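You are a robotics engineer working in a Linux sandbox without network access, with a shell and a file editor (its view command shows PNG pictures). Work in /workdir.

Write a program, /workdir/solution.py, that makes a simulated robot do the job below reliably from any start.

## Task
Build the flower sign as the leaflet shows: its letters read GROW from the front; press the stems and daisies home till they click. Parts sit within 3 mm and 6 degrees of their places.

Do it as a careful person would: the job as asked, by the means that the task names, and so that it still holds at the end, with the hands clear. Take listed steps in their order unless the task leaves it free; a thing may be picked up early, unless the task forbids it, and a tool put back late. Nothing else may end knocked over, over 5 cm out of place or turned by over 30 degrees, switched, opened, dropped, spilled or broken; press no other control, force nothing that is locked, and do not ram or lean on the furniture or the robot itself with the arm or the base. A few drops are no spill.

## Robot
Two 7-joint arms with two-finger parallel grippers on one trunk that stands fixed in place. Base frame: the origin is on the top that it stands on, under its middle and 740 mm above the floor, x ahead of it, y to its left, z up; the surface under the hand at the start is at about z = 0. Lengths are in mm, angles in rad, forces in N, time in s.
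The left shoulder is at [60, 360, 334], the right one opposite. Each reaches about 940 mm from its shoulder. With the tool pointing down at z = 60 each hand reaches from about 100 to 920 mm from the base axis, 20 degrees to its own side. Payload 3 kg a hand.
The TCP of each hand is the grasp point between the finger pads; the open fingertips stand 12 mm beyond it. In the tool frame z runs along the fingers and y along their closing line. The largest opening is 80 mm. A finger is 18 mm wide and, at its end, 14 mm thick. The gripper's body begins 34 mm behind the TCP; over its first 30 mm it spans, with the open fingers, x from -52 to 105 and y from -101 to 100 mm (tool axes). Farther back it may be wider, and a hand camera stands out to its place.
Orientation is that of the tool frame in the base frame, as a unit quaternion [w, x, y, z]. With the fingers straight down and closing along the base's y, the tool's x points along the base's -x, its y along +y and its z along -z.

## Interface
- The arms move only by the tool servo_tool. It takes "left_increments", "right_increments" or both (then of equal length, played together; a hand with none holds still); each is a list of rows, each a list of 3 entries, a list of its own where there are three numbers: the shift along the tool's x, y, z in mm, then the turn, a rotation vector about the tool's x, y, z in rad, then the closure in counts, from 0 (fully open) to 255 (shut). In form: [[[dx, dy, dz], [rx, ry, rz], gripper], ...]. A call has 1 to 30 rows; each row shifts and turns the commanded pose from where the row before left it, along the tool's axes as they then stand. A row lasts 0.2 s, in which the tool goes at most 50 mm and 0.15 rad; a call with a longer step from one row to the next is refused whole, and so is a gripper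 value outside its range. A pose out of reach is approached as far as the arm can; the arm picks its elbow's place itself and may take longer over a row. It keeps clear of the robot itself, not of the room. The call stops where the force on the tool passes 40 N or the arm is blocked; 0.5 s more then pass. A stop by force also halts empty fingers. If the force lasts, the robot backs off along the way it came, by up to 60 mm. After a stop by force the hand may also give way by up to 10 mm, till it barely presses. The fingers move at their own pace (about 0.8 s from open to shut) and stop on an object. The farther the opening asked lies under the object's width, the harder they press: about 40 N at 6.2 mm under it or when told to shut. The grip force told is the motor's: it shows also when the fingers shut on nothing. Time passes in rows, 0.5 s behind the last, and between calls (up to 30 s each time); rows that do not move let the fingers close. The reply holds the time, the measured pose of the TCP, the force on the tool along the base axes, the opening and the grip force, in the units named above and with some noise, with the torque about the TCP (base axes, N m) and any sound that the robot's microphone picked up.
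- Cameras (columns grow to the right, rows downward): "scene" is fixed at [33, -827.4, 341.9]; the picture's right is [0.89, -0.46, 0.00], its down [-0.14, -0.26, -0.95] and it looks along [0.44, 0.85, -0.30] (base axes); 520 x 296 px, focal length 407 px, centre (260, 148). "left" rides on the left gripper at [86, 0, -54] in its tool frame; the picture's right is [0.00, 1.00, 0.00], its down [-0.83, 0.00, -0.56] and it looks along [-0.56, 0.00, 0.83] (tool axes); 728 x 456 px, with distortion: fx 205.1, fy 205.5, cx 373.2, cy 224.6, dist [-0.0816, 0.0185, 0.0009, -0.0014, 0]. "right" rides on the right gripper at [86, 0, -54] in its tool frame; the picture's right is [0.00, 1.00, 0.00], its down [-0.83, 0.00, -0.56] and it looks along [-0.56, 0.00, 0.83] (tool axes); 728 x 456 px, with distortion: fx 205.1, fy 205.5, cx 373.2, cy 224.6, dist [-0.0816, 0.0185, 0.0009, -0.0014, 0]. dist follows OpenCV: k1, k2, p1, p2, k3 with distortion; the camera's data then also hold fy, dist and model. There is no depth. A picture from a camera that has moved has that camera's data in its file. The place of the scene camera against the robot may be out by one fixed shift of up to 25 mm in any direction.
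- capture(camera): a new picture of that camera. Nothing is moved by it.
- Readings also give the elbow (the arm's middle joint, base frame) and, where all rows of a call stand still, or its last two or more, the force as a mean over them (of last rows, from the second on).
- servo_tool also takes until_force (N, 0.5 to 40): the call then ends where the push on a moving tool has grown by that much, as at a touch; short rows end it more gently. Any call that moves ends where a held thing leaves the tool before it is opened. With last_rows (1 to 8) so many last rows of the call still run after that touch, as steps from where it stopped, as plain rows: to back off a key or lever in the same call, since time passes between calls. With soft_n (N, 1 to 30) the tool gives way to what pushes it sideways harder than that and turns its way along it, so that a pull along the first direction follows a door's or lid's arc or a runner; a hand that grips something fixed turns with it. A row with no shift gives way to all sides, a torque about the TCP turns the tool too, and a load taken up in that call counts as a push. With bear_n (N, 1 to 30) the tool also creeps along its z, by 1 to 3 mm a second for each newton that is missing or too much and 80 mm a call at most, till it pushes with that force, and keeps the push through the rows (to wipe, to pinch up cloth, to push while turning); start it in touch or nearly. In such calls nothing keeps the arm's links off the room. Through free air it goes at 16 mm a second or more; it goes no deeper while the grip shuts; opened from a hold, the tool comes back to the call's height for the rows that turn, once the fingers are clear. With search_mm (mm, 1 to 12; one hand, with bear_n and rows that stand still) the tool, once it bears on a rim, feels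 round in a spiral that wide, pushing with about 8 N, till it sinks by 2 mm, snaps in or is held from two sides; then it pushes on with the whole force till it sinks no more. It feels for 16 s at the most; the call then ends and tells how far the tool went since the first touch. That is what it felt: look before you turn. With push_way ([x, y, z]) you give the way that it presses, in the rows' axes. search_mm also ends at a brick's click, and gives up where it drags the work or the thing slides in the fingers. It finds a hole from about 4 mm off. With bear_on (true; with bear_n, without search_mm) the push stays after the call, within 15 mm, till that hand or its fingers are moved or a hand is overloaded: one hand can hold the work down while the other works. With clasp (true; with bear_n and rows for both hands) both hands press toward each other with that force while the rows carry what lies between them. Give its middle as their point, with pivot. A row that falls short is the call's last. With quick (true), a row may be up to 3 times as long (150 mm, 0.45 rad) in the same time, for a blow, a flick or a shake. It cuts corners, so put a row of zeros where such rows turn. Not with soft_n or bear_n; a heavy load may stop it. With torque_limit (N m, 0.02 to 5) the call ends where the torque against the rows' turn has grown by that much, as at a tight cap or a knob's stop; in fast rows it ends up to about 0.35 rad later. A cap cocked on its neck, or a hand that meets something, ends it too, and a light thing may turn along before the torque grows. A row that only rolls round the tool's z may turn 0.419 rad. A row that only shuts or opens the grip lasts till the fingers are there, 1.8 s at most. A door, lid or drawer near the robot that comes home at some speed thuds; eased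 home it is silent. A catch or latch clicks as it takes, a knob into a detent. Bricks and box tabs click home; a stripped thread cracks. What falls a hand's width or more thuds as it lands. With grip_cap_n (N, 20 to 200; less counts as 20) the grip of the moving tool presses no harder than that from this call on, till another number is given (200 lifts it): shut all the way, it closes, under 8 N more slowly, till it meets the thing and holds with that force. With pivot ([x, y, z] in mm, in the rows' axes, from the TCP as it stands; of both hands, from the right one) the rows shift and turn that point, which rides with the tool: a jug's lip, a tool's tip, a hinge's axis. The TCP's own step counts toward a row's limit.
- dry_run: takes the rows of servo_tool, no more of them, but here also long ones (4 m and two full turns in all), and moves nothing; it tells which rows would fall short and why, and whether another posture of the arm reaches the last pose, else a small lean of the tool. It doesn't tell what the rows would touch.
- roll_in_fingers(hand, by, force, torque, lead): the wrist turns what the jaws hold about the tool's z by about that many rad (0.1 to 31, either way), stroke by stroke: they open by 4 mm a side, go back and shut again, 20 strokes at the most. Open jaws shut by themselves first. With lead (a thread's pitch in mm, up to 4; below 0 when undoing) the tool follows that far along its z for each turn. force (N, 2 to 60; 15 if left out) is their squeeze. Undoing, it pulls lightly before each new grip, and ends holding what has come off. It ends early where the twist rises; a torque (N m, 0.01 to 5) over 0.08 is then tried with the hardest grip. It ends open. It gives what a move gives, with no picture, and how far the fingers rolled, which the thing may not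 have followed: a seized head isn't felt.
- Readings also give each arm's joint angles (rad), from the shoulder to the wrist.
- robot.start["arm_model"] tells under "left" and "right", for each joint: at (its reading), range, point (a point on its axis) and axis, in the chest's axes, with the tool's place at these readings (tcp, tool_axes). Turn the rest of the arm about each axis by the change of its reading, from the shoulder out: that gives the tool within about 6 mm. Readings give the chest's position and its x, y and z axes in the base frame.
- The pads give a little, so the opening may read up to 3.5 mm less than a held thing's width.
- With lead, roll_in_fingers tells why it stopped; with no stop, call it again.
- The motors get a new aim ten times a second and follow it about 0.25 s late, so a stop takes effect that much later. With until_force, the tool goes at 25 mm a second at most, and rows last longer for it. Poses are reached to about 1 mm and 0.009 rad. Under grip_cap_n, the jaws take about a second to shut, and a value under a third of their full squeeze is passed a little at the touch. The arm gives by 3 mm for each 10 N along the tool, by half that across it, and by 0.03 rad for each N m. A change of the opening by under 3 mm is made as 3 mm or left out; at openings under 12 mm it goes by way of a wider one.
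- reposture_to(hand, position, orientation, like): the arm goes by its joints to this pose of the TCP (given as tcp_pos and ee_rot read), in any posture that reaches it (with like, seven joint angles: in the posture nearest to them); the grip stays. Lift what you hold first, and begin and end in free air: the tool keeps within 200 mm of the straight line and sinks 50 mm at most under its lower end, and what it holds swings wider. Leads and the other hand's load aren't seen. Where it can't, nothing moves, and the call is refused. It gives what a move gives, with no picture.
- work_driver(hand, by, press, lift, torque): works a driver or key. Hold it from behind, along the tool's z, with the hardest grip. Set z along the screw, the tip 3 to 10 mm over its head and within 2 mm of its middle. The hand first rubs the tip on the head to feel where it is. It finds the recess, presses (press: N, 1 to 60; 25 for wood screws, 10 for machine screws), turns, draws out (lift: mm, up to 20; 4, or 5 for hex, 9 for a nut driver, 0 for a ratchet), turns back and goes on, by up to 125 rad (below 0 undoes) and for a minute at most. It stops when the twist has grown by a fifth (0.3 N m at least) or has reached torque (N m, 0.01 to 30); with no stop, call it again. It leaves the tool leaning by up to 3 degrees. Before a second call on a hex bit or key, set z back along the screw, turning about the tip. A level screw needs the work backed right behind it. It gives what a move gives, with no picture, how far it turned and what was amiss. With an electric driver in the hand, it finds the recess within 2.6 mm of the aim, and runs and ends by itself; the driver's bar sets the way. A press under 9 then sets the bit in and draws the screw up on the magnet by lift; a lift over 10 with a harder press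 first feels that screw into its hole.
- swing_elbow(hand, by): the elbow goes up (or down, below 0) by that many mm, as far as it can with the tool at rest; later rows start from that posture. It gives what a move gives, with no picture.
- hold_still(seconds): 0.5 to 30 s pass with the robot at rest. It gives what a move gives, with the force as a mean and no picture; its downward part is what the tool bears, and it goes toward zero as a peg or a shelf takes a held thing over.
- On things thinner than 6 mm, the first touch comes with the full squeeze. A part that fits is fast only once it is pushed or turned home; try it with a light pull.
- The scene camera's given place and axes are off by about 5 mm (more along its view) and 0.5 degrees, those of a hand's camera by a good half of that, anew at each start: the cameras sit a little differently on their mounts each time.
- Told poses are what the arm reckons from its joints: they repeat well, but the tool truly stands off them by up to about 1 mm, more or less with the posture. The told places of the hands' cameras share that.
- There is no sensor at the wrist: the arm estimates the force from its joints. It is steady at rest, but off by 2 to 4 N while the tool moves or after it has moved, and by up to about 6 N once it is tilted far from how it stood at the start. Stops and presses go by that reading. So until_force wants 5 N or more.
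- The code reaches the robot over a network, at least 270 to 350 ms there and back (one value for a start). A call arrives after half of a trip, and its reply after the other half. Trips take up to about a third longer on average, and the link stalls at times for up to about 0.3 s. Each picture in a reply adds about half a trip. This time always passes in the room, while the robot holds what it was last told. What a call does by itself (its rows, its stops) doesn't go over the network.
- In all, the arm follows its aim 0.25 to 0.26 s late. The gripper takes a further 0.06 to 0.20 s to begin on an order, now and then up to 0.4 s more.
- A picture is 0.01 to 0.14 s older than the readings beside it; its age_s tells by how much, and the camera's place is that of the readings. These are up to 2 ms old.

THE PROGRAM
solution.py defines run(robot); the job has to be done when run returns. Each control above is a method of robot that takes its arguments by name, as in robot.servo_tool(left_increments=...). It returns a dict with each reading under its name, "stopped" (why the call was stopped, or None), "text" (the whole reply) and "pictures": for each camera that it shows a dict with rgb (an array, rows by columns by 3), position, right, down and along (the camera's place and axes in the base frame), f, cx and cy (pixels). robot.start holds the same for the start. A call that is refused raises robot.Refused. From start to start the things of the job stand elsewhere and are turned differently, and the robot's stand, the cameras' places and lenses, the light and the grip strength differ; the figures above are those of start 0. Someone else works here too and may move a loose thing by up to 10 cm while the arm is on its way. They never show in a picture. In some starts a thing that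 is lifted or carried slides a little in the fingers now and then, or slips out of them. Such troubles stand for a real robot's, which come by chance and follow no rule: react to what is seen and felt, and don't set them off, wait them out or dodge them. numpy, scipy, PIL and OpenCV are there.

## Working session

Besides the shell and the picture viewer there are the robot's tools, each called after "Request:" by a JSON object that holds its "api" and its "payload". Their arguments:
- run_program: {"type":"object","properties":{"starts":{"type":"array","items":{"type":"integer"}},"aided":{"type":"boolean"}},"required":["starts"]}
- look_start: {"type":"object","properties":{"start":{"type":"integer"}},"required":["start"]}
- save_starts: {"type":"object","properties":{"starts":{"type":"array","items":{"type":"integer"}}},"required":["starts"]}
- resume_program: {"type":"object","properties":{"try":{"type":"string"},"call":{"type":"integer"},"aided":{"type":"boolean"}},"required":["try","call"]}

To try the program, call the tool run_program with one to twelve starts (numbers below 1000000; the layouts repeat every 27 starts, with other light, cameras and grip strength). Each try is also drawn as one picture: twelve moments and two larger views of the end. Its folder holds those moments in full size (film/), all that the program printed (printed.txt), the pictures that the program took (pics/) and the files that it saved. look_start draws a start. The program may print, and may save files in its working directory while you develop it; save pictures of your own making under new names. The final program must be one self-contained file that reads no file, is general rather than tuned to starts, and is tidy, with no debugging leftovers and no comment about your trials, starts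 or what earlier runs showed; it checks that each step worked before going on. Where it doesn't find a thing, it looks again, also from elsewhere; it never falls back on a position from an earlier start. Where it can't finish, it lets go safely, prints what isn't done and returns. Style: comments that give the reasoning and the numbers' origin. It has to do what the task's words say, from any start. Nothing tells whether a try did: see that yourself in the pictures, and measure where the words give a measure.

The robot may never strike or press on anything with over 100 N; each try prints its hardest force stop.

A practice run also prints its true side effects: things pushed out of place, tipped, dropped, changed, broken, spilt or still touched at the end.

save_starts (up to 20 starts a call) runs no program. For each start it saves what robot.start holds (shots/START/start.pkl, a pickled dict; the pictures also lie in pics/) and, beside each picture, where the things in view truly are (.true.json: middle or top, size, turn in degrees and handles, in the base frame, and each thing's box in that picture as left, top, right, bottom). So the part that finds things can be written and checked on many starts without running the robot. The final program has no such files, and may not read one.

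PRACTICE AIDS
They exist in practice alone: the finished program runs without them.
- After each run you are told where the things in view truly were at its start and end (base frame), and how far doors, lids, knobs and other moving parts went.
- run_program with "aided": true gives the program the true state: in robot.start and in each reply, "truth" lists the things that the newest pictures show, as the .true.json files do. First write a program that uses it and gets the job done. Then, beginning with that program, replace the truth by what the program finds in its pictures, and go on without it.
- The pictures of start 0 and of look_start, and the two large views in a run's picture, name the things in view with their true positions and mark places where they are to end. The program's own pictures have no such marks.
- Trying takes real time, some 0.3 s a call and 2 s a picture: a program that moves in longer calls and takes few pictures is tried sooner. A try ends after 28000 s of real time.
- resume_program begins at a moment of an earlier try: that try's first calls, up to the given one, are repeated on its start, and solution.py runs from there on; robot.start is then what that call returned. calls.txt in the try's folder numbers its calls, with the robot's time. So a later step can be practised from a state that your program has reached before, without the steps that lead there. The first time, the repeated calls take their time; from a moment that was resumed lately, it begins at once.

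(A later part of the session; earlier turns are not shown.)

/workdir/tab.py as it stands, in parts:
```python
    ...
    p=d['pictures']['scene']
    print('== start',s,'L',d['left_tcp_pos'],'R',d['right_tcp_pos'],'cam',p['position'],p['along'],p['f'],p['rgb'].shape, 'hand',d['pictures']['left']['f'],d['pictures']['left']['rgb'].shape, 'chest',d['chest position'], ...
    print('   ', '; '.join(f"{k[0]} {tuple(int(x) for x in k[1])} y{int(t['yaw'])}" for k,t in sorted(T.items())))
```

Request:
{"api": "run_program", "payload": {"starts": [0], "aided": true}}

```text
start 0: the program ran to its end; ended at 97 s after 76 calls; force stops 0; side effects: none; picture: runs/005_start0/film.png
truly, at the start (base frame, mm): sign plinth middle [200.0, 52.0, 14.0], turned -94.0 degrees; gee letter middle [383.0, 225.0, 53.0], turned 92.0 degrees; ar letter middle [313.0, 224.0, 53.0], turned -88.0 degrees; oh letter middle [310.0, 319.0, 53.0], turned -88.0 degrees; double-u letter middle [380.0, 318.0, 53.0], turned -88.0 degrees; little pot middle [517.0, -256.0, 14.0], turned 56.0 degrees; little pot middle [390.0, -140.0, 14.0], turned -157.0 degrees; long stem middle [360.0, -305.0, 75.0], turned -90.0 degrees; daisy head middle [317.0, -392.0, 9.0], turned 162.0 degrees; short stem middle [360.0, -225.0, 57.0], turned -90.0 degrees; daisy head middle [237.0, -282.0, 9.0], turned -95.0 degrees; leaflet middle [557.0, 9.0, 133.0], turned -91.0 degrees; flower holder middle [320.0, -265.0, 14.0], turned -90.0 degrees; letter holder middle [347.0, 273.0, 11.0], turned -88.0 degrees; pencil middle [600.0, -500.0, 4.0], turned -50.0 degrees
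truly, at the end (base frame, mm): sign plinth middle [200.0, 52.0, 14.0], turned -94.0 degrees; gee letter middle [383.0, 225.0, 53.0], turned 92.0 degrees; ar letter middle [313.0, 224.0, 53.0], turned -88.0 degrees; oh letter middle [310.0, 319.0, 53.0], turned -88.0 degrees; double-u letter middle [380.0, 318.0, 53.0], turned -88.0 degrees; little pot middle [517.0, -256.0, 14.0], turned 56.0 degrees; little pot middle [390.0, -140.0, 14.0], turned -157.0 degrees; long stem middle [360.0, -305.0, 75.0], turned -90.0 degrees; daisy head middle [317.0, -392.0, 9.0], turned 162.0 degrees; short stem middle [360.0, -225.0, 57.0], turned -90.0 degrees; daisy head middle [237.0, -282.0, 9.0], turned -95.0 degrees; letter holder middle [347.0, 273.0, 11.0], turned -88.0 degrees; leaflet middle [557.0, 9.0, 133.0], turned -91.0 degrees; flower holder middle [320.0, -265.0, 14.0], turned -90.0 degrees; pencil middle [600.0, -500.0, 4.0], turned -50.0 degrees
entre': [317.0, -392.0, 9.0], 'size': [46.0, 46.0, 17.0], 'yaw': 162.0, 'tilt': 0, 'foot_top_z': [0.0, 17.0]}, {'name': 'short stem', 'centre': [360.0, -225.0, 57.0], 'size': [8.0, 8.0, 98.0], 'yaw': -90.0, 'tilt': 0, 'foot_top_z': [8.0, 106.0]}, {'name': 'daisy head', 'centre': [237.0, -282.0, 9.0], 'size': [46.0, 46.0, 17.0], 'yaw': -95.0, 'tilt': 0, 'foot_top_z': [0.0, 17.0]}, {'name': 'flower holder', 'centre': [320.0, -265.0, 14.0], 'size': [150.0, 110.0, 28.0], 'yaw': -90.0, 'tilt': 0, 'foot_top_z': [0.0, 28.0]}, {'name': 'leaflet', 'centre': [557.0, 9.0, 133.0], 'size': [420.0, 193.0, 265.0], 'yaw': -91.0, 'tilt': 0, 'foot_top_z': [0.0, 265.0]}, {'name': 'letter holder', 'centre': [347.0, 273.0, 11.0], 'size': [180.0, 110.0, 21.0], 'yaw': -88.0, 'tilt': 0, 'foot_top_z': [0.0, 21.0]}, {'name': 'masking tape', 'centre':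 [600.0, 640.0, 13.0], 'size': [112.0, 112.0, 25.0], 'yaw': -90.0, 'tilt': 0, 'foot_top_z': [0.0, 25.0]}], 'pictures': {}}
right go [ 400 -350  350] -> [ 399.8 -350.2  351.7] err [0.11 0.11 0.11] None [] 57.1
left go [300 200 300] -> [300.4 199.9 299.6] err [0.34 0.23 0.11] None [] 59.5
left go [290 150 140] -> [289.6 148.8 141.7] err [-0.23 -0.23  0.  ] None [] 61.4
left go [290  50 120] -> [289.2  51.1 118.9] err [-0.34 -0.11  0.  ] None [] 64.0
left go [290 -60 120] -> [289.3 -60.4 119.9] err [0.34 0.11 0.  ] None [] 65.8
left go [250  50 200] -> [249.9  50.5 199.2] err [-0.46  0.   -0.11] None [] 67.9
left go [220 100 140] -> [220.3 100.6 140.4] err [ 0.16 -0.32 -0.21] None [] 71.8
left go [220   0 100] -> [220.1  -0.7 101.1] err [ 0.   -0.32 -0.05] None [] 73.7
left go [200  50 140] -> [200.3  51.1 138.1] err [-0.1  -0.05  0.45] None [] 79.0
left go [230  50 100] -> [230.1  49.1 100.4] err [ 0.14 -0.43 -0.56] None [] 82.1
left go [300 100 300] -> [298.2 100.6 300.5] err [-0.23  0.46  0.34] None [] 84.6
left go [298.2 100.6 300.5] -> [298.4 100.9 300.4] err [ 0.11  0.   -0.  ] None [] 86.4
left go [298.4 100.9 300.4] -> [298.3 100.9 300.4] err [0. 0. 0.] None [] 87.4
left go [298.3 100.9 300.4] -> [298.4 100.9 300.4] err [0. 0. 0.] None [] 89.4
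left go [298.4 100.9 300.4] -> [298.4 100.9 300.4] err [0. 0. 0.] None [] 90.5
left go [298.4 100.9 300.4] -> [298.3 100.9 300.3] err [0. 0. 0.] None [] 92.2
left go [298.3 100.9 300.3] -> [298.3 100.9 300.3] err [0. 0. 0.] None [] 93.2
left go [298.3 100.9 300.3] -> [298.3 100.8 300.4] err [0. 0. 0.] None [] 95.0
left go [298.3 100.8 300.4] -> [298.3 100.8 300.4] err [0. 0. 0.] None [] 96.0
```

```bash
cd /workdir; sed -e "s/'truth':.*//" runs/005_start0/printed.txt | head -36 | cut -c1-900 | tail -25
cat > geo.py <<'E'
import numpy as np, cv2, pickle
from scipy.spatial.transform import Rotation as Rot
from scipy.optimize import least_squares
class Cam:
    def __init__(s,p,cal=None):
        s.rgb=p['rgb']; s.C=np.array(p['position'],float)
        M=np.array([p['right'],p['down'],p['along']],float).T
        u,_,vt=np.linalg.svd(M); s.M=u@vt
        if cal is not None:
            s.C=s.C+s.M@cal[:3]; s.M=s.M@Rot.from_rotvec(cal[3:6]).as_matrix()
        s.fx=p['f']; s.fy=p.get('fy',p['f']); s.cx=p['cx']; s.cy=p['cy']; s.d=np.array(p.get('dist',np.zeros(5)),float)
    def proj(s,P):
        Q=(np.asarray(P,float)-s.C)@s.M
        x=Q[...,0]/Q[...,2]; y=Q[...,1]/Q[...,2]; r=x*x+y*y
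        k1,k2,p1,p2,k3=s.d; g=1+r*(k1+r*(k2+r*k3))
        return np.stack([s.fx*(x*g+2*p1*x*y+p2*(r+2*x*x))+s.cx, s.fy*(y*g+p1*(r+2*y*y)+2*p2*x*y)+s.cy],-1)
    def ray(s,uv):
        uv=np.asarray(uv,float); xd=(uv[...,0]-s.cx)/s.fx; yd=(uv[...,1]-s.cy)/s.fy
        k1,k2,p1,p2,k3=s.d; x,y=xd,yd
        for _ in range(30):
            r=x*x+y*y; g=1+r*(k1+r*(k2+r*k3))
            x,y=.5*x+.5*(xd-2*p1*x*y-p2*(r+2*x*x))/g,.5*y+.5*(yd-p1*(r+2*y*y)-2*p2*x*y)/g
        return np.stack([x,y,np.ones_like(x)],-1)@s.M.T
    def onz(s,uv,z):
        d=s.ray(uv); return s.C+d*((z-s.C[2])/d[...,2])[...,None]
    def ortho(s,O,ex,ey,xr,yr,res):
        xs=np.arange(xr[0],xr[1],res); ys=np.arange(yr[1],yr[0],-res)
        P=np.asarray(O,float)+xs[None,:,None]*np.asarray(ex,float)+ys[:,None,None]*np.asarray(ey,float)
        uv=s.proj(P).astype(np.float32)
        bad=((P-s.C)@s.M[:,2])<1; uv[bad]=-100
        return cv2.remap(s.rgb,uv[...,0],uv[...,1],cv2.INTER_CUBIC)
def Rz(a): return Rot.from_rotvec([0,0,a]).as_matrix()
def grid(im,xr,yr,res,step=10):
    im=np.ascontiguousarray(im[:,:,::-1]).copy(); o=im.copy()
    for x in np.arange(np.ceil(xr[0]/step)*step,xr[1],step):
        c=int(round((x-xr[0])/res)); cv2.line(o,(c,0),(c,im.shape[0]),(0,255,255),1); cv2.putText(im,str(int(x)),(c+1,10),0,0.33,(255,255,255))
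    for y in np.arange(np.ceil(yr[0]/step)*step,yr[1],step):
        c=int(round((yr[1]-y)/res)); cv2.line(o,(0,c),(im.shape[1],c),(0,255,255),1); cv2.putText(im,str(int(y)),(1,c-1),0,0.33,(255,255,255))
    return cv2.addWeighted(im,.8,o,.2,0)
E
python3 -c "
from geo import *
P=pickle.load(open('runs/005_start0/pics.pkl','rb'))
R=Rz(np.radians(-94))
ims=[Cam(P[k]).ortho([200,52,28],R[:,0],R[:,1],(-220,220),(-20,20),0.3)[:,:,::-1] for k in ['R0','R1','R3','R4','R6','R7','R8','R9','L1','L4']]
cv2.imwrite('v/a.png',np.vstack(ims))
"
```

```text
right go [ 290 -100   70] -> [289.7 -99.6  69.5] err [ 0.11 -0.23  0.46] None [] 31.3
right go [290 -20  70] -> [291.  -20.4  69.9] err [-0.34  0.34 -0.34] None [] 33.0
right go [290  60  70] -> [289.5  60.2  70.7] err [ 0.   -0.23 -0.34] None [] 34.8
right go [230   0 100] -> [ 2.305e+02 -1.000e-01  1.002e+02] err [0.22 0.3  0.53] None [] 36.9
right go [ 300 -100  300] -> [ 300.7 -100.3  299.5] err [-0.34 -0.11 -0.11] None [] 39.5
right go [ 300 -100  300] -> [300.3 -99.3 300.6] err [ 0.11  0.23 -0.11] None [] 40.5
right go [ 300 -100  300] -> [300.2 -99.7 299.9] err [-0.11 -0.34  0.34] None [] 41.5
right go [ 300 -100  300] -> [ 299.8 -100.6  299.8] err [-0.11 -0.34 -0.23] None [] 42.5
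right go [ 299.8 -100.6  299.8] -> [ 299.7 -100.4  299.6] err [0.46 0.23 0.  ] None [] 44.1
right go [ 299.7 -100.4  299.6] -> [ 299.8 -100.4  299.7] err [0. 0. 0.] None [] 45.1
0.0 31.1
right go [ 299.8 -100.4  299.7] -> [ 299.8 -100.4  299.6] err [0. 0. 0.] None [] 47.0
right go [ 299.8 -100.4  299.6] -> [ 299.8 -100.4  299.6] err [0. 0. 0.] None [] 48.0
40.0 0.1
right go [ 299.8 -100.4  299.6] -> [ 299.8 -100.4  299.6] err [0. 0. 0.] None [] 49.7
right go [ 299.8 -100.4  299.6] -> [ 299.8 -100.4  299.6] err [0. 0. 0.] None [] 50.7
60.0 0.0
right go [ 299.8 -100.4  299.6] -> [ 299.8 -100.4  299.6] err [0. 0. 0.] None [] 52.4
right go [ 299.8 -100.4  299.6] -> [ 299.8 -100.4  299.6] err [0. 0. 0.] None [] 53.4
80.0 0.1
{'stopped': None, 'text': "right hand would fall short: row 1 (row 1: the arm would meet the robot's body; short by 154.0 mm and 0.0 rad; no clear posture reaches the last pose from here; it does with the tool turned by [-0.262, 0.0, 0.0] rad about the base axes)", 'right hand would fall short': "row 1 (row 1: the arm would meet the robot's body; short by 154.0 mm and 0.0 rad; no clear posture reaches the last pose from here; it does with the tool turned by [-0.262, 0.0, 0.0] rad about the base axes)", 
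{'stopped': None, 'text': "right hand would fall short: row 1 (row 1: the arm would meet the robot's body; short by 71.0 mm and 0.0 rad; no clear posture reaches the last pose from here)", 'right hand would fall short': "row 1 (row 1: the arm would meet the robot's body; short by 71.0 mm and 0.0 rad; no clear posture reaches the last pose from here)", 
{'stopped': None, 'text': 'right hand would fall short: row 5, 6, 7 (row 5: the arm would meet the other arm; short by 10.0 mm and 0.0 rad; no clear posture reaches the last pose from here)', 'right hand would fall short': 'row 5, 6, 7 (row 5: the arm would meet the other arm; short by 10.0 mm and 0.0 rad; no clear posture reaches the last pose from here)', 
right go [ 400 -350  350] -> [ 399.8 -350.2  351.7] err [0.11 0.11 0.11] None [] 57.1
left go [300 200 300] -> [300.4 199.9 299.6] err [0.34 0.23 0.11] None [] 59.5
```

View /workdir/v/a.png

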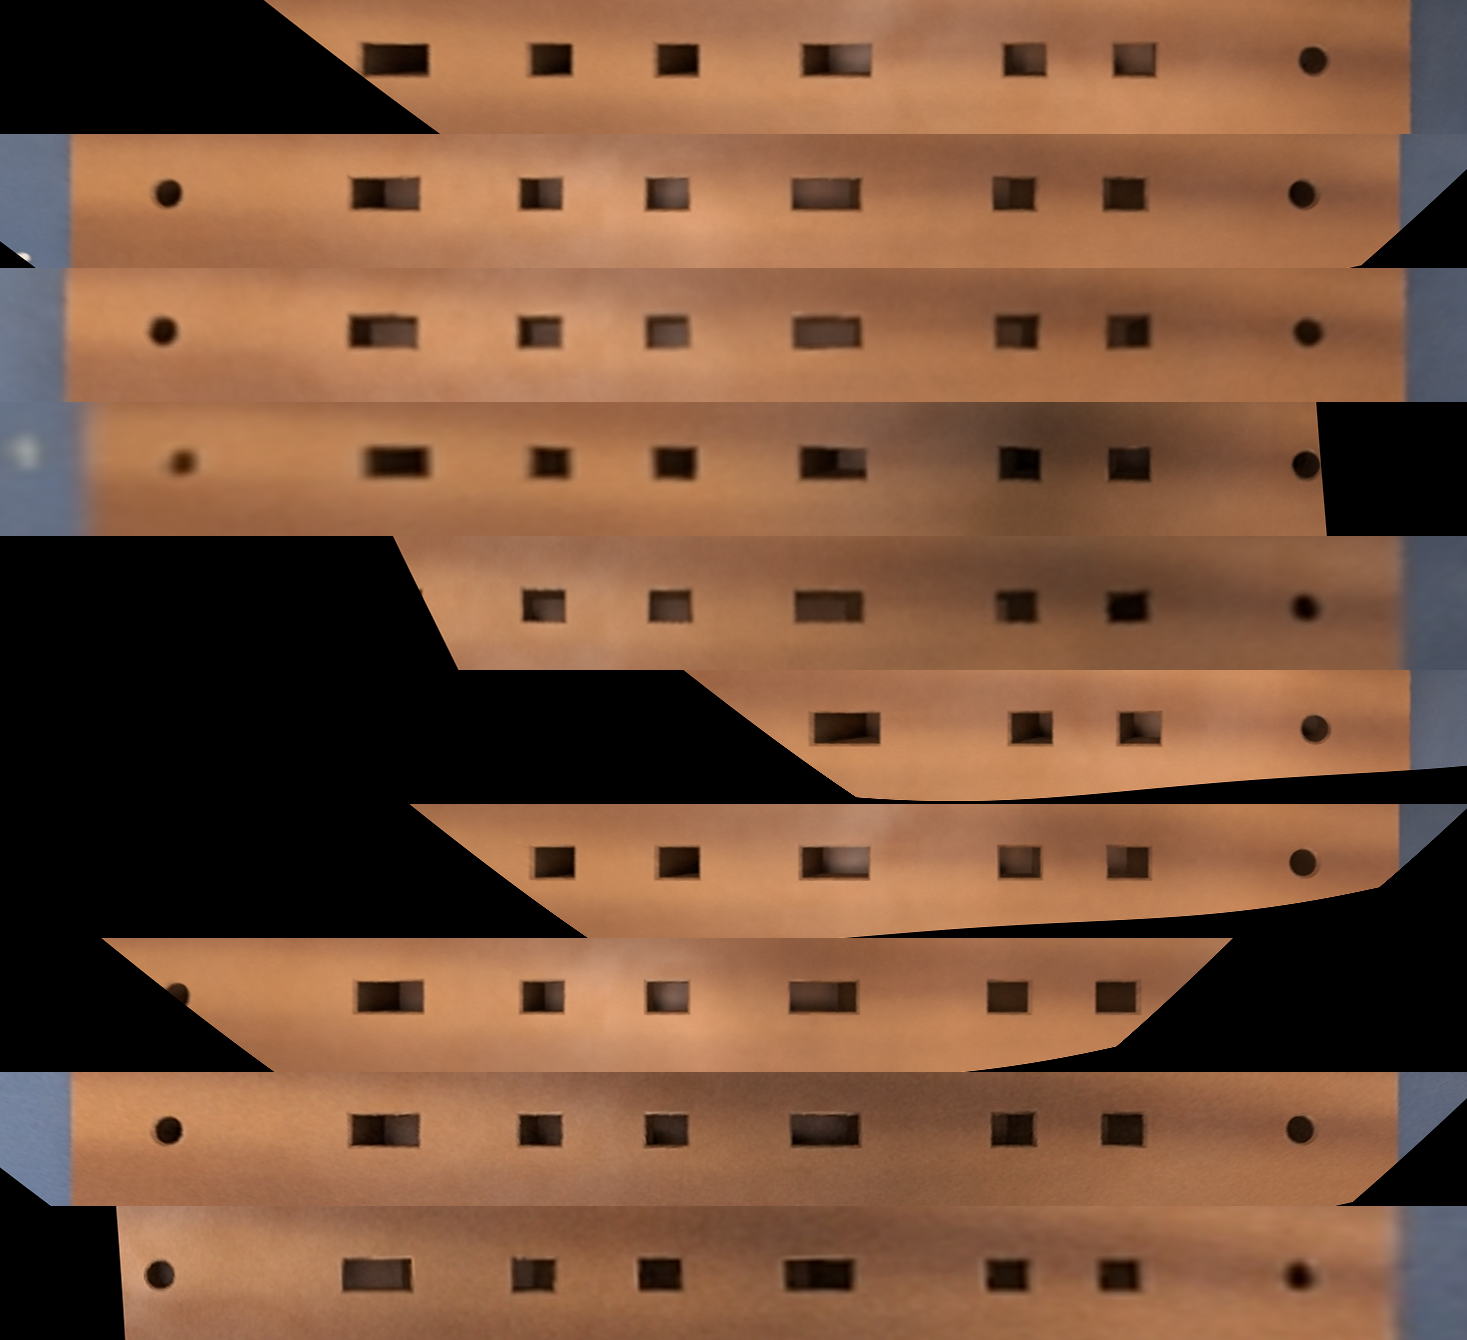

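```bash
cd /workdir; cat >> geo.py <<'E'
def sample(img,uv):
    uv=uv.astype(np.float32); sh=uv.shape[:-1]
    u=uv.reshape(sh[0],-1,2)
    return cv2.remap(img,u[...,0],u[...,1],cv2.INTER_CUBIC,borderMode=cv2.BORDER_REPLICATE).reshape(*sh,-1)
def find_edges(cam,P,T,reach,sign=None):
    """returns edge pixel, normal, strength"""
    uv=cam.proj(P); t=cam.proj(P+0.2*T)-uv; t/=np.linalg.norm(t,axis=1,keepdims=True)+1e-9
    n=np.stack([t[:,1],-t[:,0]],1)
    s=np.arange(-reach-1,reach+1.01,0.25)
    img=cam.rgb.astype(np.float32)
    prof=sum(sample(img,uv[:,None]+s[None,:,None]*n[:,None]+k*t[:,None]) for k in(-1,0,1))/3
    g=np.linalg.norm(prof[:,4:]-prof[:,:-4],axis=2); s=s[2:-2]
    i=np.argmax((g*np.exp(-.5*(s/(1.2*reach))**2))[:,1:-1],1)+1
    a=np.arange(len(P))
    for _ in range(3):
        i=np.clip(i+(g[a,i+1]>g[a,i])*1-(g[a,i-1]>g[a,i])*1,1,len(s)-2)
    den=g[a,i-1]-2*g[a,i]+g[a,i+1]
    off=s[i]+0.25*np.clip(.5*(g[a,i-1]-g[a,i+1])/np.minimum(den,-1e-6),-1,1)
    H,W=img.shape[:2]
    ok=(uv[:,0]>4)&(uv[:,0]<W-5)&(uv[:,1]>4)&(uv[:,1]<H-5)&(((P-cam.C)@cam.M[:,2])>10)
    return uv+off[:,None]*n,n,g[a,i]*ok
E
cat > cal0.py <<'E'
from geo import *
P=pickle.load(open('runs/005_start0/pics.pkl','rb'))
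keys=[k for k in P if 'g' not in k]
hx=np.array([-104.5,-56,-17.5,28.5,86.5,120.]); hw=np.array([21,13,13,21,13,13.])
x0=np.r_[200,52,np.radians(-94),np.zeros(12),hx,hw,9.6,-175,175,4.2,205,45,28,np.zeros(3)]
def model(x):
    hx,hw,hd,r0,r1,rr,Lx,Ly,z=x[15:21],x[21:27],*x[27:34]
    Ps=[];Ts=[]
    def seg(a,b,n):
        a=np.array(a);b=np.array(b)
        for f in np.linspace(.2,.8,n) if n<10 else np.linspace(.03,.97,n):
            Ps.append(np.r_[a+f*(b-a),z]);Ts.append(np.r_[(b-a)/np.linalg.norm(b-a),0])
    def rect(cx,w,h,n,m):
        c=[(cx-w,-h),(cx+w,-h),(cx+w,h),(cx-w,h)]
        for i in range(4): seg(c[i],c[(i+1)%4],m if i%2 else n)
    for c,w in zip(hx,hw): rect(c,w/2,hd/2,4,3)
    for c in (r0,r1):
        for a in np.arange(12)*np.pi/6: Ps.append([c+rr*np.cos(a),rr*np.sin(a),z]);Ts.append([-np.sin(a),np.cos(a),0])
    rect(0,Lx,Ly,30,10)
    R=Rz(x[2]); return np.array(Ps)@R.T+[x[0],x[1],0],np.array(Ts)@R.T
def cam(k,x):
    c=Cam(P[k],x[3:9] if k[0]=='L' else x[9:15])
    if k[0]=='L': c.C=c.C+x[34:37]
    return c
x=x0.copy(); x[5]=-3; x[11]=-3
for it,reach in enumerate([6,5,4,3,2,2,1.5,1.5]):
    M,T=model(x); obs=[]
    for k in keys:
        c=cam(k,x); e,n,g=find_edges(c,M,T,reach); uv=c.proj(M)
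        Q=(M-c.C)@c.M
        ok=(g>10)&(uv[:,1]<275)&(np.hypot(Q[:,0],Q[:,1])<2.3*Q[:,2])
        obs.append((ok,e[ok],n[ok]))
    free=np.r_[0:15] if it<3 else np.r_[0:33,34:37]
    def res(v):
        y=x.copy(); y[free]=v; M,_=model(y)
        return np.concatenate([((cam(k,y).proj(M[ok])-e)*n).sum(1) for k,(ok,e,n) in zip(keys,obs)]+[y[34:37]*0.3])
    r=least_squares(res,x[free],loss='cauchy',f_scale=reach/5,x_scale='jac'); x[free]=r.x
    print(it,np.median(np.abs(r.fun)),len(r.fun))
np.set_printoptions(precision=3,suppress=True)
print('pose',x[:2],np.degrees(x[2]));print('L',x[3:6],np.degrees(x[6:9]));print('R',x[9:12],np.degrees(x[12:15]));print(x[15:21],x[21:27],x[27:])
i=0
for k,(ok,e,n) in zip(keys,obs): print(k,round(np.median(np.abs(r.fun[i:i+len(e)])),2),end='; '); i+=len(e)
pickle.dump({'left':x[3:9],'right':x[9:15],'x':x},open('cal0.pkl','wb'))
R=Rz(x[2])
ims=[cam(k,x).ortho([x[0],x[1],28],R[:,0],R[:,1],(-220,220),(-10,10),0.3)[:,:,::-1] for k in ['R0','R1','R3','R4','R6','R7','R8','R9','L1','L4']]
cv2.imwrite('v/a.png',np.vstack(ims))
E
python3 cal0.py
```

```text
0 0.3397602498911322 2470
1 0.3059833941397162 2490
2 0.2954970340390811 2465
3 0.2119117699006249 2432
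4 0.1899972778875727 2500
5 0.19059569967355078 2500
6 0.18952186877583324 2500
7 0.19191758300167963 2500
pose [199.994  52.141] -94.12637875683306
L [ 1.365  0.267 -4.695] [ 0.162 -0.098  0.169]
R [ 0.897  0.19  -5.42 ] [-0.306 -0.084  0.064]
[-107.972  -59.936  -20.897   28.067   86.063  120.048] [20.946 13.043 13.105 21.079 12.946 12.936] [   9.712 -175.104  175.062    4.146  205.196   44.915   28.       0.039
   -0.879    0.628]
R0 0.17; R1 0.18; R2 0.14; R3 0.12; R4 0.24; R5 0.17; R6 0.28; R7 0.2; R8 0.24; R9 0.25; R10 0.26; L0 0.33; L1 0.22; L2 0.17; L3 0.15; L4 0.18; L5 0.25; L6 0.13; L7 0.18; 
```

```bash
cd /workdir; cat >> cal0.py <<'E'
print()
# per-view pose + intrinsics
M,T=model(x)
def camv(k,v,intr):
    c=cam(k,x); c.C=c.C+v[:3]; c.M=Rot.from_rotvec(v[3:6]).as_matrix()@c.M
    i=intr[:5] if k[0]=='L' else intr[5:]
    c.fx*=1+i[0]; c.fy*=1+i[0]; c.cx+=i[1]; c.cy+=i[2]; c.d=c.d+[i[3],i[4],0,0,0]
    return c
for useint in (0,1):
    def res(v):
        return np.concatenate([((camv(k,v[10+6*j:16+6*j],v[:10]*useint).proj(M[ok])-e)*n).sum(1) for j,(k,(ok,e,n)) in enumerate(zip(keys,obs))]+[(v[10:].reshape(-1,6)*[.2,.2,.2,100,100,100]).ravel(),v[:10]*1e-3])
    r=least_squares(res,np.zeros(10+6*len(keys)),loss='cauchy',f_scale=.3,x_scale='jac',max_nfev=20)
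    print(np.median(np.abs(r.fun[:2500])),r.x[:10])
    V=r.x[10:].reshape(-1,6); V[:,3:]*=57.3; print(V.std(0))
E
python3 cal0.py | tail -5
```

```text
R0 0.17; R1 0.18; R2 0.14; R3 0.12; R4 0.24; R5 0.17; R6 0.28; R7 0.2; R8 0.24; R9 0.25; R10 0.26; L0 0.33; L1 0.22; L2 0.17; L3 0.15; L4 0.18; L5 0.25; L6 0.13; L7 0.18; 
0.14198452830479352 [0. 0. 0. 0. 0. 0. 0. 0. 0. 0.]
[0.704 0.214 0.23  0.065 0.226 0.019]
0.1394563793475943 [ 0.001 -0.018 -0.304 -0.001  0.     0.005  0.071  0.34  -0.001  0.   ]
[0.646 0.161 0.351 0.041 0.201 0.021]
```

```bash
cd /workdir; cat > lib0.py <<'E'
import numpy as np, cv2, pickle, time
from scipy.spatial.transform import Rotation as Rot
np.set_printoptions(precision=2,suppress=True,linewidth=200)
LOG=open('log.txt','w')
def log(*a): print(*a,file=LOG,flush=True)
def quatR(q): return Rot.from_quat([q[1],q[2],q[3],q[0]]).as_matrix()
DOWN=np.diag([-1.,1.,-1.])
def Rz(a): return Rot.from_rotvec([0,0,a]).as_matrix()
def Ry(a): return Rot.from_rotvec([0,a,0]).as_matrix()
def tool(yaw=0,pitch=0): return Rz(yaw)@Ry(-pitch)@DOWN
PICS={}
class Arm:
    def __init__(s,robot,side):
        s.r=robot; s.side=side; s.g=0; s.upd(robot.start); s.cp=s.p.copy(); s.cR=s.R.copy()
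    def upd(s,d):
        s.last=d; s.p=np.array(d[s.side+'_tcp_pos'],float); s.R=quatR(d[s.side+'_ee_rot']); s.w=d[s.side+'_grip_width']; s.F=np.array(d[s.side+'_contact_force']); s.q=np.array(d[s.side+'_joint angles'])
    def rows(s,p,R,step=40,ang=0.13):
        p0=s.cp; R0=s.cR
        p=np.array(p,float)
        rv=Rot.from_matrix(R0.T@R).as_rotvec()
        n=int(max(1,np.ceil(np.linalg.norm(p-p0)/step),np.ceil(np.linalg.norm(rv)/ang)))
        out=[];Rc=R0
        for i in range(n):
            out.append([(Rc.T@(p-p0)/n).tolist(),(rv/n).tolist(),s.g])
            Rc=Rc@Rot.from_rotvec(rv/n).as_matrix()
        return out
    def call(s,rows,**kw):
        d=s.r.servo_tool(**{s.side+'_increments':rows},**kw); s.upd(d)
        extra={k:v for k,v in d.items() if not k.startswith(('left_','right_','chest','text','truth','pictures','clock','left j','right j','head')) and v is not None}
        s.extra=extra
        return d
    def go(s,p=None,R=None,step=40,**kw):
        R=s.cR if R is None else R; p=s.cp if p is None else np.array(p,float)
        rows=s.rows(p,R,step)
        while rows:
            d=s.call(rows[:30],**kw); rows=rows[30:]
            if d['stopped']: break
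        s.cp=p.copy(); s.cR=R.copy()
        log(s.side[0],p,'err',s.p-p,np.degrees(Rot.from_matrix(s.R@R.T).as_rotvec()),'F',s.F,'w',s.w,d[s.side+'_grasp_force'],s.extra,d['clock'])
        if d['stopped']: s.cp=s.p.copy(); s.cR=s.R.copy()
        return d
    def grip(s,w,**kw):
        s.g=int(round(255*(1-w/80))); return s.go(**kw)
    def cap(a,name):
        d=a.r.capture(camera=a.side); p=d['pictures'][a.side]; p['tcp']=a.p.copy(); p['R']=a.R.copy(); p['side']=a.side; p['w']=a.w; PICS[name]=p
        pickle.dump(PICS,open('pics.pkl','wb')); return d
E
cat > solution.py <<'E'
exec(open('/workdir/lib0.py').read())
def run(robot):
    L=Arm(robot,'left'); R=Arm(robot,'right')
    L.go([634,151,380]); L.go([400,450,380])
    R.go([473,-210,380]); R.go([300,-100,300])
    for d in [0,0.01,0.01,0.1,0.1,0.1,0.3,0.3,0.3,1,1,1,-1,-1,-1,3,3,-3,-3]:
        R.go(R.cp+[d,0,0])
    # letters face on
    L.go([290,272,130],tool(0,0.5)); L.cap('lf0')
    L.go([290,225,110],tool(0,0.5)); L.cap('lf1')
    L.go([290,320,110],tool(0,0.5)); L.cap('lf2')
    L.go([320,272,150],tool(0,0)); L.cap('lf3')
    L.go([400,272,150],tool(0,0)); L.cap('lf4')
    L.go([340,272,150],tool(-1.57,0)); L.cap('lf5')
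    # flowers
    R.go([360,-265,180],tool(0,0)); R.cap('f0')
    R.go([300,-265,150],tool(0,0.4)); R.cap('f1')
    R.go([300,-350,150],tool(0,0)); R.go([317,-392,50],tool(0,0)); R.cap('d0')
    R.go([317,-392,25],tool(0,0)); R.cap('d1')
    R.go([317,-392,200],tool(0,0));R.go([390,-140,200],tool(0,0)); R.go([390,-140,60],tool(0,0)); R.cap('p0')
    R.go([390,-140,25],tool(0,0)); R.cap('p1')
    R.go([390,-140,200],tool(0,0));
    # observer
    R.go([330,-80,200],tool(np.pi/2,0.9))
    for name,(x,y,z) in dict(R=(313,224,84),O=(310,319,84),W=(380,318,68),G=(383,225,84)).items():
        L.g=128
        L.go([x,y,150],tool(-np.pi/2+0.035,0))
        L.go([x,y,z]); L.cap(name+'pre'); L.grip(0); L.cap(name+'held0')
        L.go([x,y,z+120]); L.cap(name+'held1')
        L.go([330,60,z+120],tool(0,0)); R.cap(name+'obs')
        PICS[name+'obs']['other']=(L.p.copy(),L.R.copy())
        L.go([x,y,z+120],tool(-np.pi/2+0.035,0)); L.go([x,y,z+20]); L.go([x,y,z],step=5,until_force=8); L.grip(40); L.go([x,y,150])
    pickle.dump(PICS,open('pics.pkl','wb'))
E
```

```text
(no output)
```

Request:
{"api": "run_program", "payload": {"starts": [0]}}

```text
start 0: the program ran to its end; ended at 144 s after 108 calls; force stops 0; side effects: none; picture: runs/006_start0/film.png
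truly, at the start (base frame, mm): sign plinth middle [200.0, 52.0, 14.0], turned -94.0 degrees; gee letter middle [383.0, 225.0, 53.0], turned 92.0 degrees; ar letter middle [313.0, 224.0, 53.0], turned -88.0 degrees; oh letter middle [310.0, 319.0, 53.0], turned -88.0 degrees; double-u letter middle [380.0, 318.0, 53.0], turned -88.0 degrees; little pot middle [517.0, -256.0, 14.0], turned 56.0 degrees; little pot middle [390.0, -140.0, 14.0], turned -157.0 degrees; long stem middle [360.0, -305.0, 75.0], turned -90.0 degrees; daisy head middle [317.0, -392.0, 9.0], turned 162.0 degrees; short stem middle [360.0, -225.0, 57.0], turned -90.0 degrees; daisy head middle [237.0, -282.0, 9.0], turned -95.0 degrees; leaflet middle [557.0, 9.0, 133.0], turned -91.0 degrees; flower holder middle [320.0, -265.0, 14.0], turned -90.0 degrees; letter holder middle [347.0, 273.0, 11.0], turned -88.0 degrees; pencil middle [600.0, -500.0, 4.0], turned -50.0 degrees
truly, at the end (base frame, mm): sign plinth middle [200.0, 52.0, 14.0], turned -94.0 degrees; gee letter middle [383.0, 225.0, 53.0], turned 92.0 degrees; ar letter middle [313.0, 224.0, 53.0], turned -88.0 degrees; oh letter middle [310.0, 319.0, 53.0], turned -88.0 degrees; double-u letter middle [380.0, 318.0, 53.0], turned -88.0 degrees; little pot middle [517.0, -256.0, 14.0], turned 56.0 degrees; little pot middle [390.0, -140.0, 14.0], turned -157.0 degrees; long stem middle [365.0, -306.0, 75.0], turned -90.0 degrees; daisy head middle [317.0, -392.0, 9.0], turned 162.0 degrees; short stem middle [360.0, -225.0, 57.0], turned -90.0 degrees; daisy head middle [237.0, -282.0, 9.0], turned -95.0 degrees; leaflet middle [557.0, 9.0, 133.0], turned -91.0 degrees; flower holder middle [320.0, -265.0, 14.0], turned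 -90.0 degrees; letter holder middle [347.0, 273.0, 11.0], turned -88.0 degrees; masking tape middle [600.0, 640.0, 13.0], turned -90.0 degrees
```

```bash
cd /workdir; cut -c1-170 runs/006_start0/log.txt | sed -n '4,23p;30,56p'; python3 -c "
from geo import *
P=pickle.load(open('runs/006_start0/pics.pkl','rb'))
ims=[P[k]['rgb'][::-1,::-1,::-1] for k in ['Robs','Oobs','Wobs','Gobs']]
cv2.imwrite('v/a.png',np.vstack([np.hstack(ims[:2]),np.hstack(ims[2:])]))
ims=[P[k]['rgb'][::-1,::-1,::-1] for k in ['Rheld1','Oheld1','Wheld1','Gheld1']]
cv2.imwrite('v/b.png',np.vstack([np.hstack(ims[:2]),np.hstack(ims[2:])]))
"
```

```text
r [ 300. -100.  300.] err [-0.5 -0.4  0.1] [-0.11 -0.23 -0.11] F [0.7 2.6 1. ] w 80.0 0.0 {} 7.5
r [ 300. -100.  300.] err [ 0.  -0.6  0.3] [0. 0. 0.] F [0.9 2.6 0.7] w 80.0 0.1 {} 8.6
r [ 300.01 -100.    300.  ] err [-0.01 -0.6   0.3 ] [0. 0. 0.] F [1.  2.6 0.8] w 80.0 0.0 {} 9.5
r [ 300.02 -100.    300.  ] err [-0.02 -0.6   0.3 ] [0. 0. 0.] F [0.9 2.7 0.7] w 80.0 0.0 {} 10.5
r [ 300.12 -100.    300.  ] err [-0.12 -0.6   0.3 ] [0. 0. 0.] F [1.  2.7 0.7] w 80.0 0.2 {} 11.6
r [ 300.22 -100.    300.  ] err [-0.22 -0.6   0.3 ] [0. 0. 0.] F [0.9 2.6 0.6] w 80.0 0.1 {} 12.6
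r [ 300.32 -100.    300.  ] err [-0.32 -0.6   0.3 ] [0. 0. 0.] F [0.9 2.6 0.6] w 80.0 0.0 {} 13.6
r [ 300.62 -100.    300.  ] err [0.28 0.   0.4 ] [0. 0. 0.] F [1.2 2.1 1. ] w 80.0 0.0 {} 14.6
r [ 300.92 -100.    300.  ] err [-0.12  0.    0.4 ] [0. 0. 0.] F [1.4 2.2 1.1] w 80.0 0.1 {} 15.7
r [ 301.22 -100.    300.  ] err [-0.52  0.    0.4 ] [0. 0. 0.] F [1.3 2.2 1.1] w 80.0 0.0 {} 16.7
r [ 302.22 -100.    300.  ] err [-0.02  0.2   0.2 ] [0. 0. 0.] F [1.3 2.3 1.1] w 80.0 0.0 {} 17.8
r [ 303.22 -100.    300.  ] err [-0.12 -0.1   0.5 ] [0. 0. 0.] F [1.2 2.3 1.1] w 80.0 0.0 {} 18.8
r [ 304.22 -100.    300.  ] err [0.28 0.2  0.3 ] [0. 0. 0.] F [1.3 2.5 1.1] w 80.0 0.0 {} 19.8
r [ 303.22 -100.    300.  ] err [-0.02 -0.3   0.3 ] [0. 0. 0.] F [0.8 2.2 1.5] w 80.0 0.0 {} 20.8
r [ 302.22 -100.    300.  ] err [0.48 0.1  0.2 ] [0. 0. 0.] F [0.2 2.3 1.1] w 80.0 0.0 {} 21.8
r [ 301.22 -100.    300.  ] err [-0.12 -0.3   0.1 ] [0. 0. 0.] F [0.5 2.4 1.2] w 80.0 0.1 {} 22.8
r [ 304.22 -100.    300.  ] err [0.18 0.1  0.  ] [0. 0. 0.] F [0.4 1.9 0.8] w 80.0 0.1 {} 23.9
r [ 307.22 -100.    300.  ] err [0.28 0.3  0.  ] [0. 0. 0.] F [-0.4  2.1  0.6] w 80.0 0.1 {} 24.9
r [ 304.22 -100.    300.  ] err [-0.02 -0.3   0.2 ] [ 0.   -0.11  0.  ] F [ 0.1  1.6 -0.8] w 80.0 0.1 {} 25.9
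r [ 301.22 -100.    300.  ] err [ 0.08 -0.4  -0.2 ] [0. 0. 0.] F [-0.1  2.5 -1.1] w 80.0 0.0 {} 26.9
r [ 360. -265.  180.] err [ 0.  -0.8  0.2] [0.11 0.11 0.  ] F [-1.   1.2 -1.1] w 80.0 0.0 {} 43.2
r [ 300. -265.  150.] err [35.5 -0.1 17.8] [ 0.23 13.4   0.05] F [-0.4  1.9  0.2] w 80.0 0.1 {'right hand out of reach, approached as far as the arm can': 'row 2 (row 2: 
r [ 300. -350.  150.] err [35.7 -0.2 18.4] [ 0.11 13.55  0.11] F [-1.4  0.4 -0.3] w 80.0 0.1 {} 48.6
r [ 317. -392.   50.] err [12.   0.4 16.5] [ 0.23 13.67  0.23] F [0.8 1.3 0.9] w 80.0 0.2 {} 50.0
r [ 317. -392.   25.] err [ 6.2 -0.1 17.2] [ 0.11 13.44  0.23] F [1.3 0.8 0.3] w 80.0 0.1 {} 51.5
r [ 317. -392.  200.] err [47.  -0.1 12.8] [ 0.11 13.33  0.11] F [0.  0.2 0.7] w 80.0 0.0 {} 53.8
r [ 390. -140.  200.] err [44.9  0.4 -4.3] [-0.23 13.55  0.11] F [-0.1  1.9  1.8] w 80.0 0.1 {} 56.1
r [ 390. -140.   60.] err [12.5 -0.8 -0.5] [ 0.   13.55  0.11] F [0.  2.4 1.9] w 80.0 0.1 {} 57.7
r [ 390. -140.   25.] err [ 3.6 -0.1  0.1] [ 0.   13.55  0.23] F [1.1 0.7 0.8] w 80.0 0.1 {} 59.2
r [ 390. -140.  200.] err [44.9 -0.4 -3.5] [ 0.11 13.33  0.11] F [ 1.9  0.1 -0.7] w 80.0 0.0 {} 61.5
r [330. -80. 200.] err [46.9  0.3 10.3] [-0.   13.33 -0.15] F [ 1.9 -0.5  2. ] w 80.0 0.1 {} 65.1
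l [313. 224. 150.] err [ 64.5 133.3 138.1] [-0.01 14.54  0.04] F [-0.6 -1.   2.4] w 40.0 0.1 {} 66.3
l [313. 224.  84.] err [ 47.7 133.6 140.2] [-0.01 14.54  0.04] F [-1.3 -0.3  1.2] w 40.0 0.1 {} 67.5
l [313. 224.  84.] err [ 47.8 133.8 140.7] [-0.01 14.54  0.04] F [-1.  -0.8  1.2] w 0.0 31.1 {} 69.5
l [313. 224. 204.] err [ 78.6 133.7 137. ] [-0.09 14.47  0.12] F [-0.1 -0.4  0.1] w 0.0 30.9 {} 71.4
l [330.  60. 204.] err [ 77.4 133.5 132.8] [ 0.11 14.59  0.  ] F [-1.1 -0.4  1.9] w 0.0 30.9 {} 75.1
l [313. 224. 204.] err [ 78.7 133.9 136.8] [ 0.15 14.72 -0.21] F [-1.5 -1.9  1.3] w 0.0 30.4 {} 78.8
l [313. 224. 104.] err [ 53.4 133.6 139.9] [ 0.07 14.63 -0.04] F [-0.4  0.9  1.8] w 0.0 30.9 {} 80.2
l [313. 224.  84.] err [ 47.8 134.1 141.1] [-0.01 14.55 -0.04] F [-1.5 -0.9  1.5] w 0.0 30.9 {} 81.8
l [313. 224.  84.] err [ 47.8 134.2 140.9] [-0.09 14.47 -0.04] F [-1.5 -0.8  1.5] w 40.0 0.0 {} 83.2
l [313. 224. 150.] err [ 64.8 133.3 139.3] [-0.09 14.47 -0.04] F [-0.7 -0.8  2.7] w 40.0 0.2 {} 84.5
l [310. 319. 150.] err [ 64.9 134.1 139.4] [-0.25 14.46  0.04] F [-1.6 -0.5  1.1] w 40.0 0.0 {} 86.0
l [310. 319.  84.] err [ 47.8 133.8 141.4] [-0.01 14.55 -0.04] F [-3.1  0.9  2.8] w 40.0 0.0 {} 87.2
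l [310. 319.  84.] err [ 47.9 133.6 141.8] [-0.09 14.47 -0.04] F [-2.4  1.   3.1] w 0.0 30.7 {} 89.1
l [310. 319. 204.] err [ 78.8 134.1 137.9] [-0.17 14.38 -0.13] F [-1.4  0.1 -0.2] w 0.0 30.6 {} 91.0
l [330.  60. 204.] err [ 77.6 133.4 132.3] [ 0.11 14.59  0.  ] F [0.  0.4 0.5] w 0.0 31.0 {} 94.8
l [310. 319. 204.] err [ 77.9 134.2 137. ] [-0.18 14.71  0.28] F [-0.6 -0.6  1.4] w 0.0 31.1 {} 98.7
```

View /workdir/v/a.png

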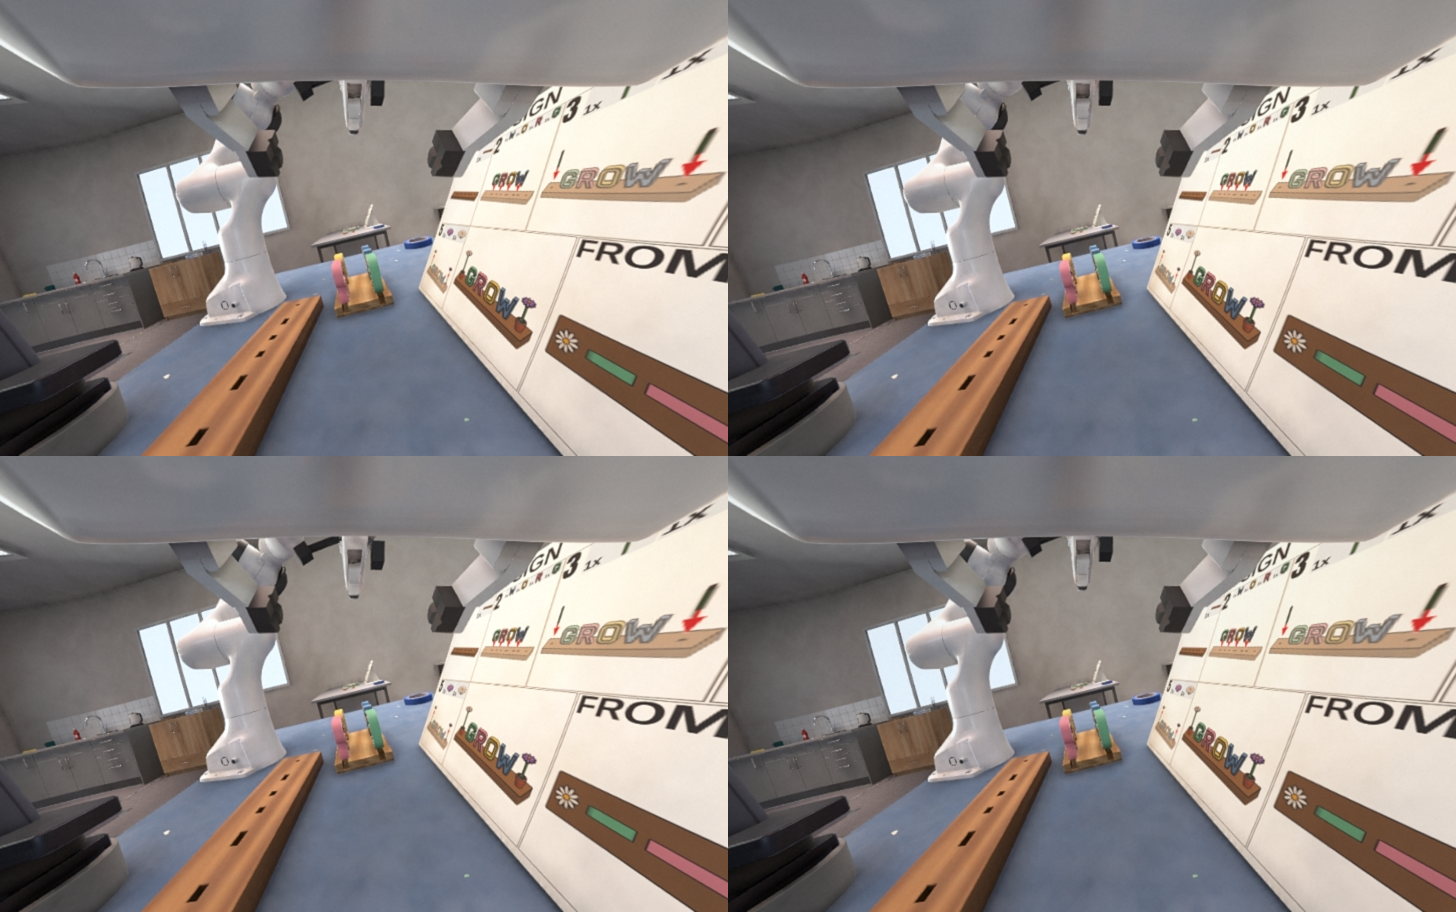

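View /workdir/v/b.png

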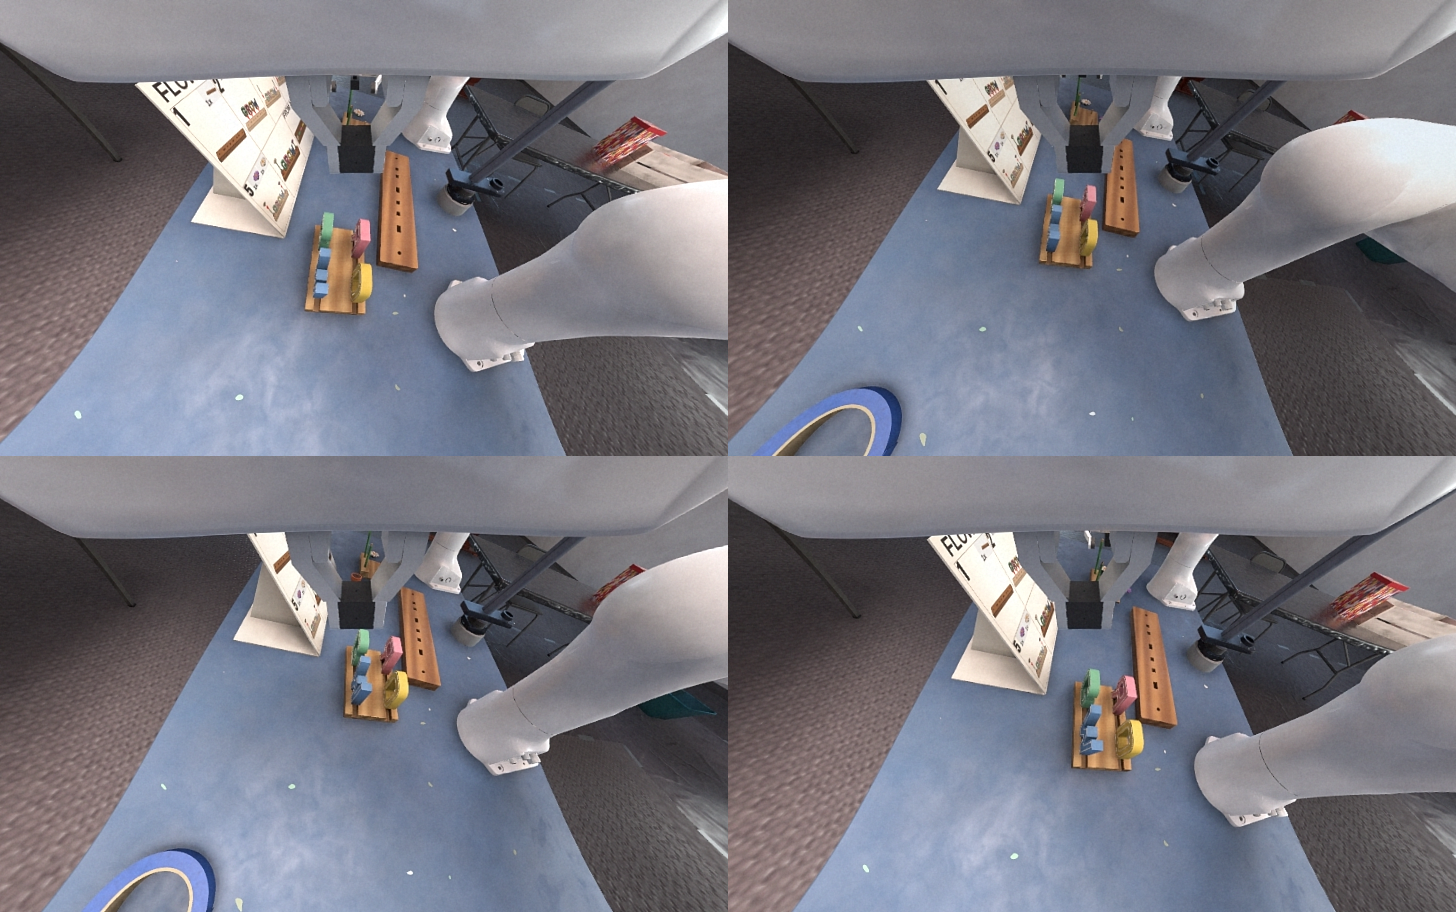

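```bash
cd /workdir; python3 - <<'E'
s=open('lib0.py').read()
s=s.replace("if d['stopped']: s.cp","if d['stopped'] or any('reach' in k for k in s.extra) or np.linalg.norm(s.p-p)>4: s.cp")
open('lib0.py','w').write(s)
E
cat > solution.py <<'E'
exec(open('/workdir/lib0.py').read())
def run(robot):
    L=Arm(robot,'left'); R=Arm(robot,'right')
    L.go([634,151,380]); L.go([420,360,300])
    R.go([473,-210,380]); R.go([400,-500,350])
    out=[]
    def ask(A,p,Rm):
        d=robot.dry_run(**{A.side+'_increments':A.rows(p,Rm,step=1000,ang=4)})
        out.append((A.side,p,Rm,d['text'])); return d['text']
    for az in (0,-1.0):
      for z in (20,100,170):
        for yaw in (0,90,-90,180):
            for r in (290,260,230,200,170,140):
                t=ask(L,[60+r*np.cos(az),360+r*np.sin(az),z],tool(az+np.radians(yaw)*.999,0))
                log('L',az,z,yaw,r,t[:260].replace('left hand would fall short: row 1 ',''))
                if 'no clear' in t: break
    L.go([300,650,350]); R.go([450,0,300])
    for z in (100,170):
        for yaw in (0,90,180):
            for x in (260,230,200,170):
                t=ask(R,[x,360,z],tool(np.radians(yaw)*.999,0))
                log('R',z,yaw,x,t[:260].replace('right hand would fall short: row 1 ',''))
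                if 'no clear' in t: break
    for z in (20,100):
        for yaw in (0,90,180,-90):
            for x in (160,130,100,70):
                t=ask(R,[x,0,z],tool(np.radians(yaw)*.999,0))
                log('Rm',z,yaw,x,t[:260].replace('right hand would fall short: row 1 ',''))
                if 'no clear' in t: break
    pickle.dump(out,open('dry.pkl','wb'))
E
```

```text
(no output)
```

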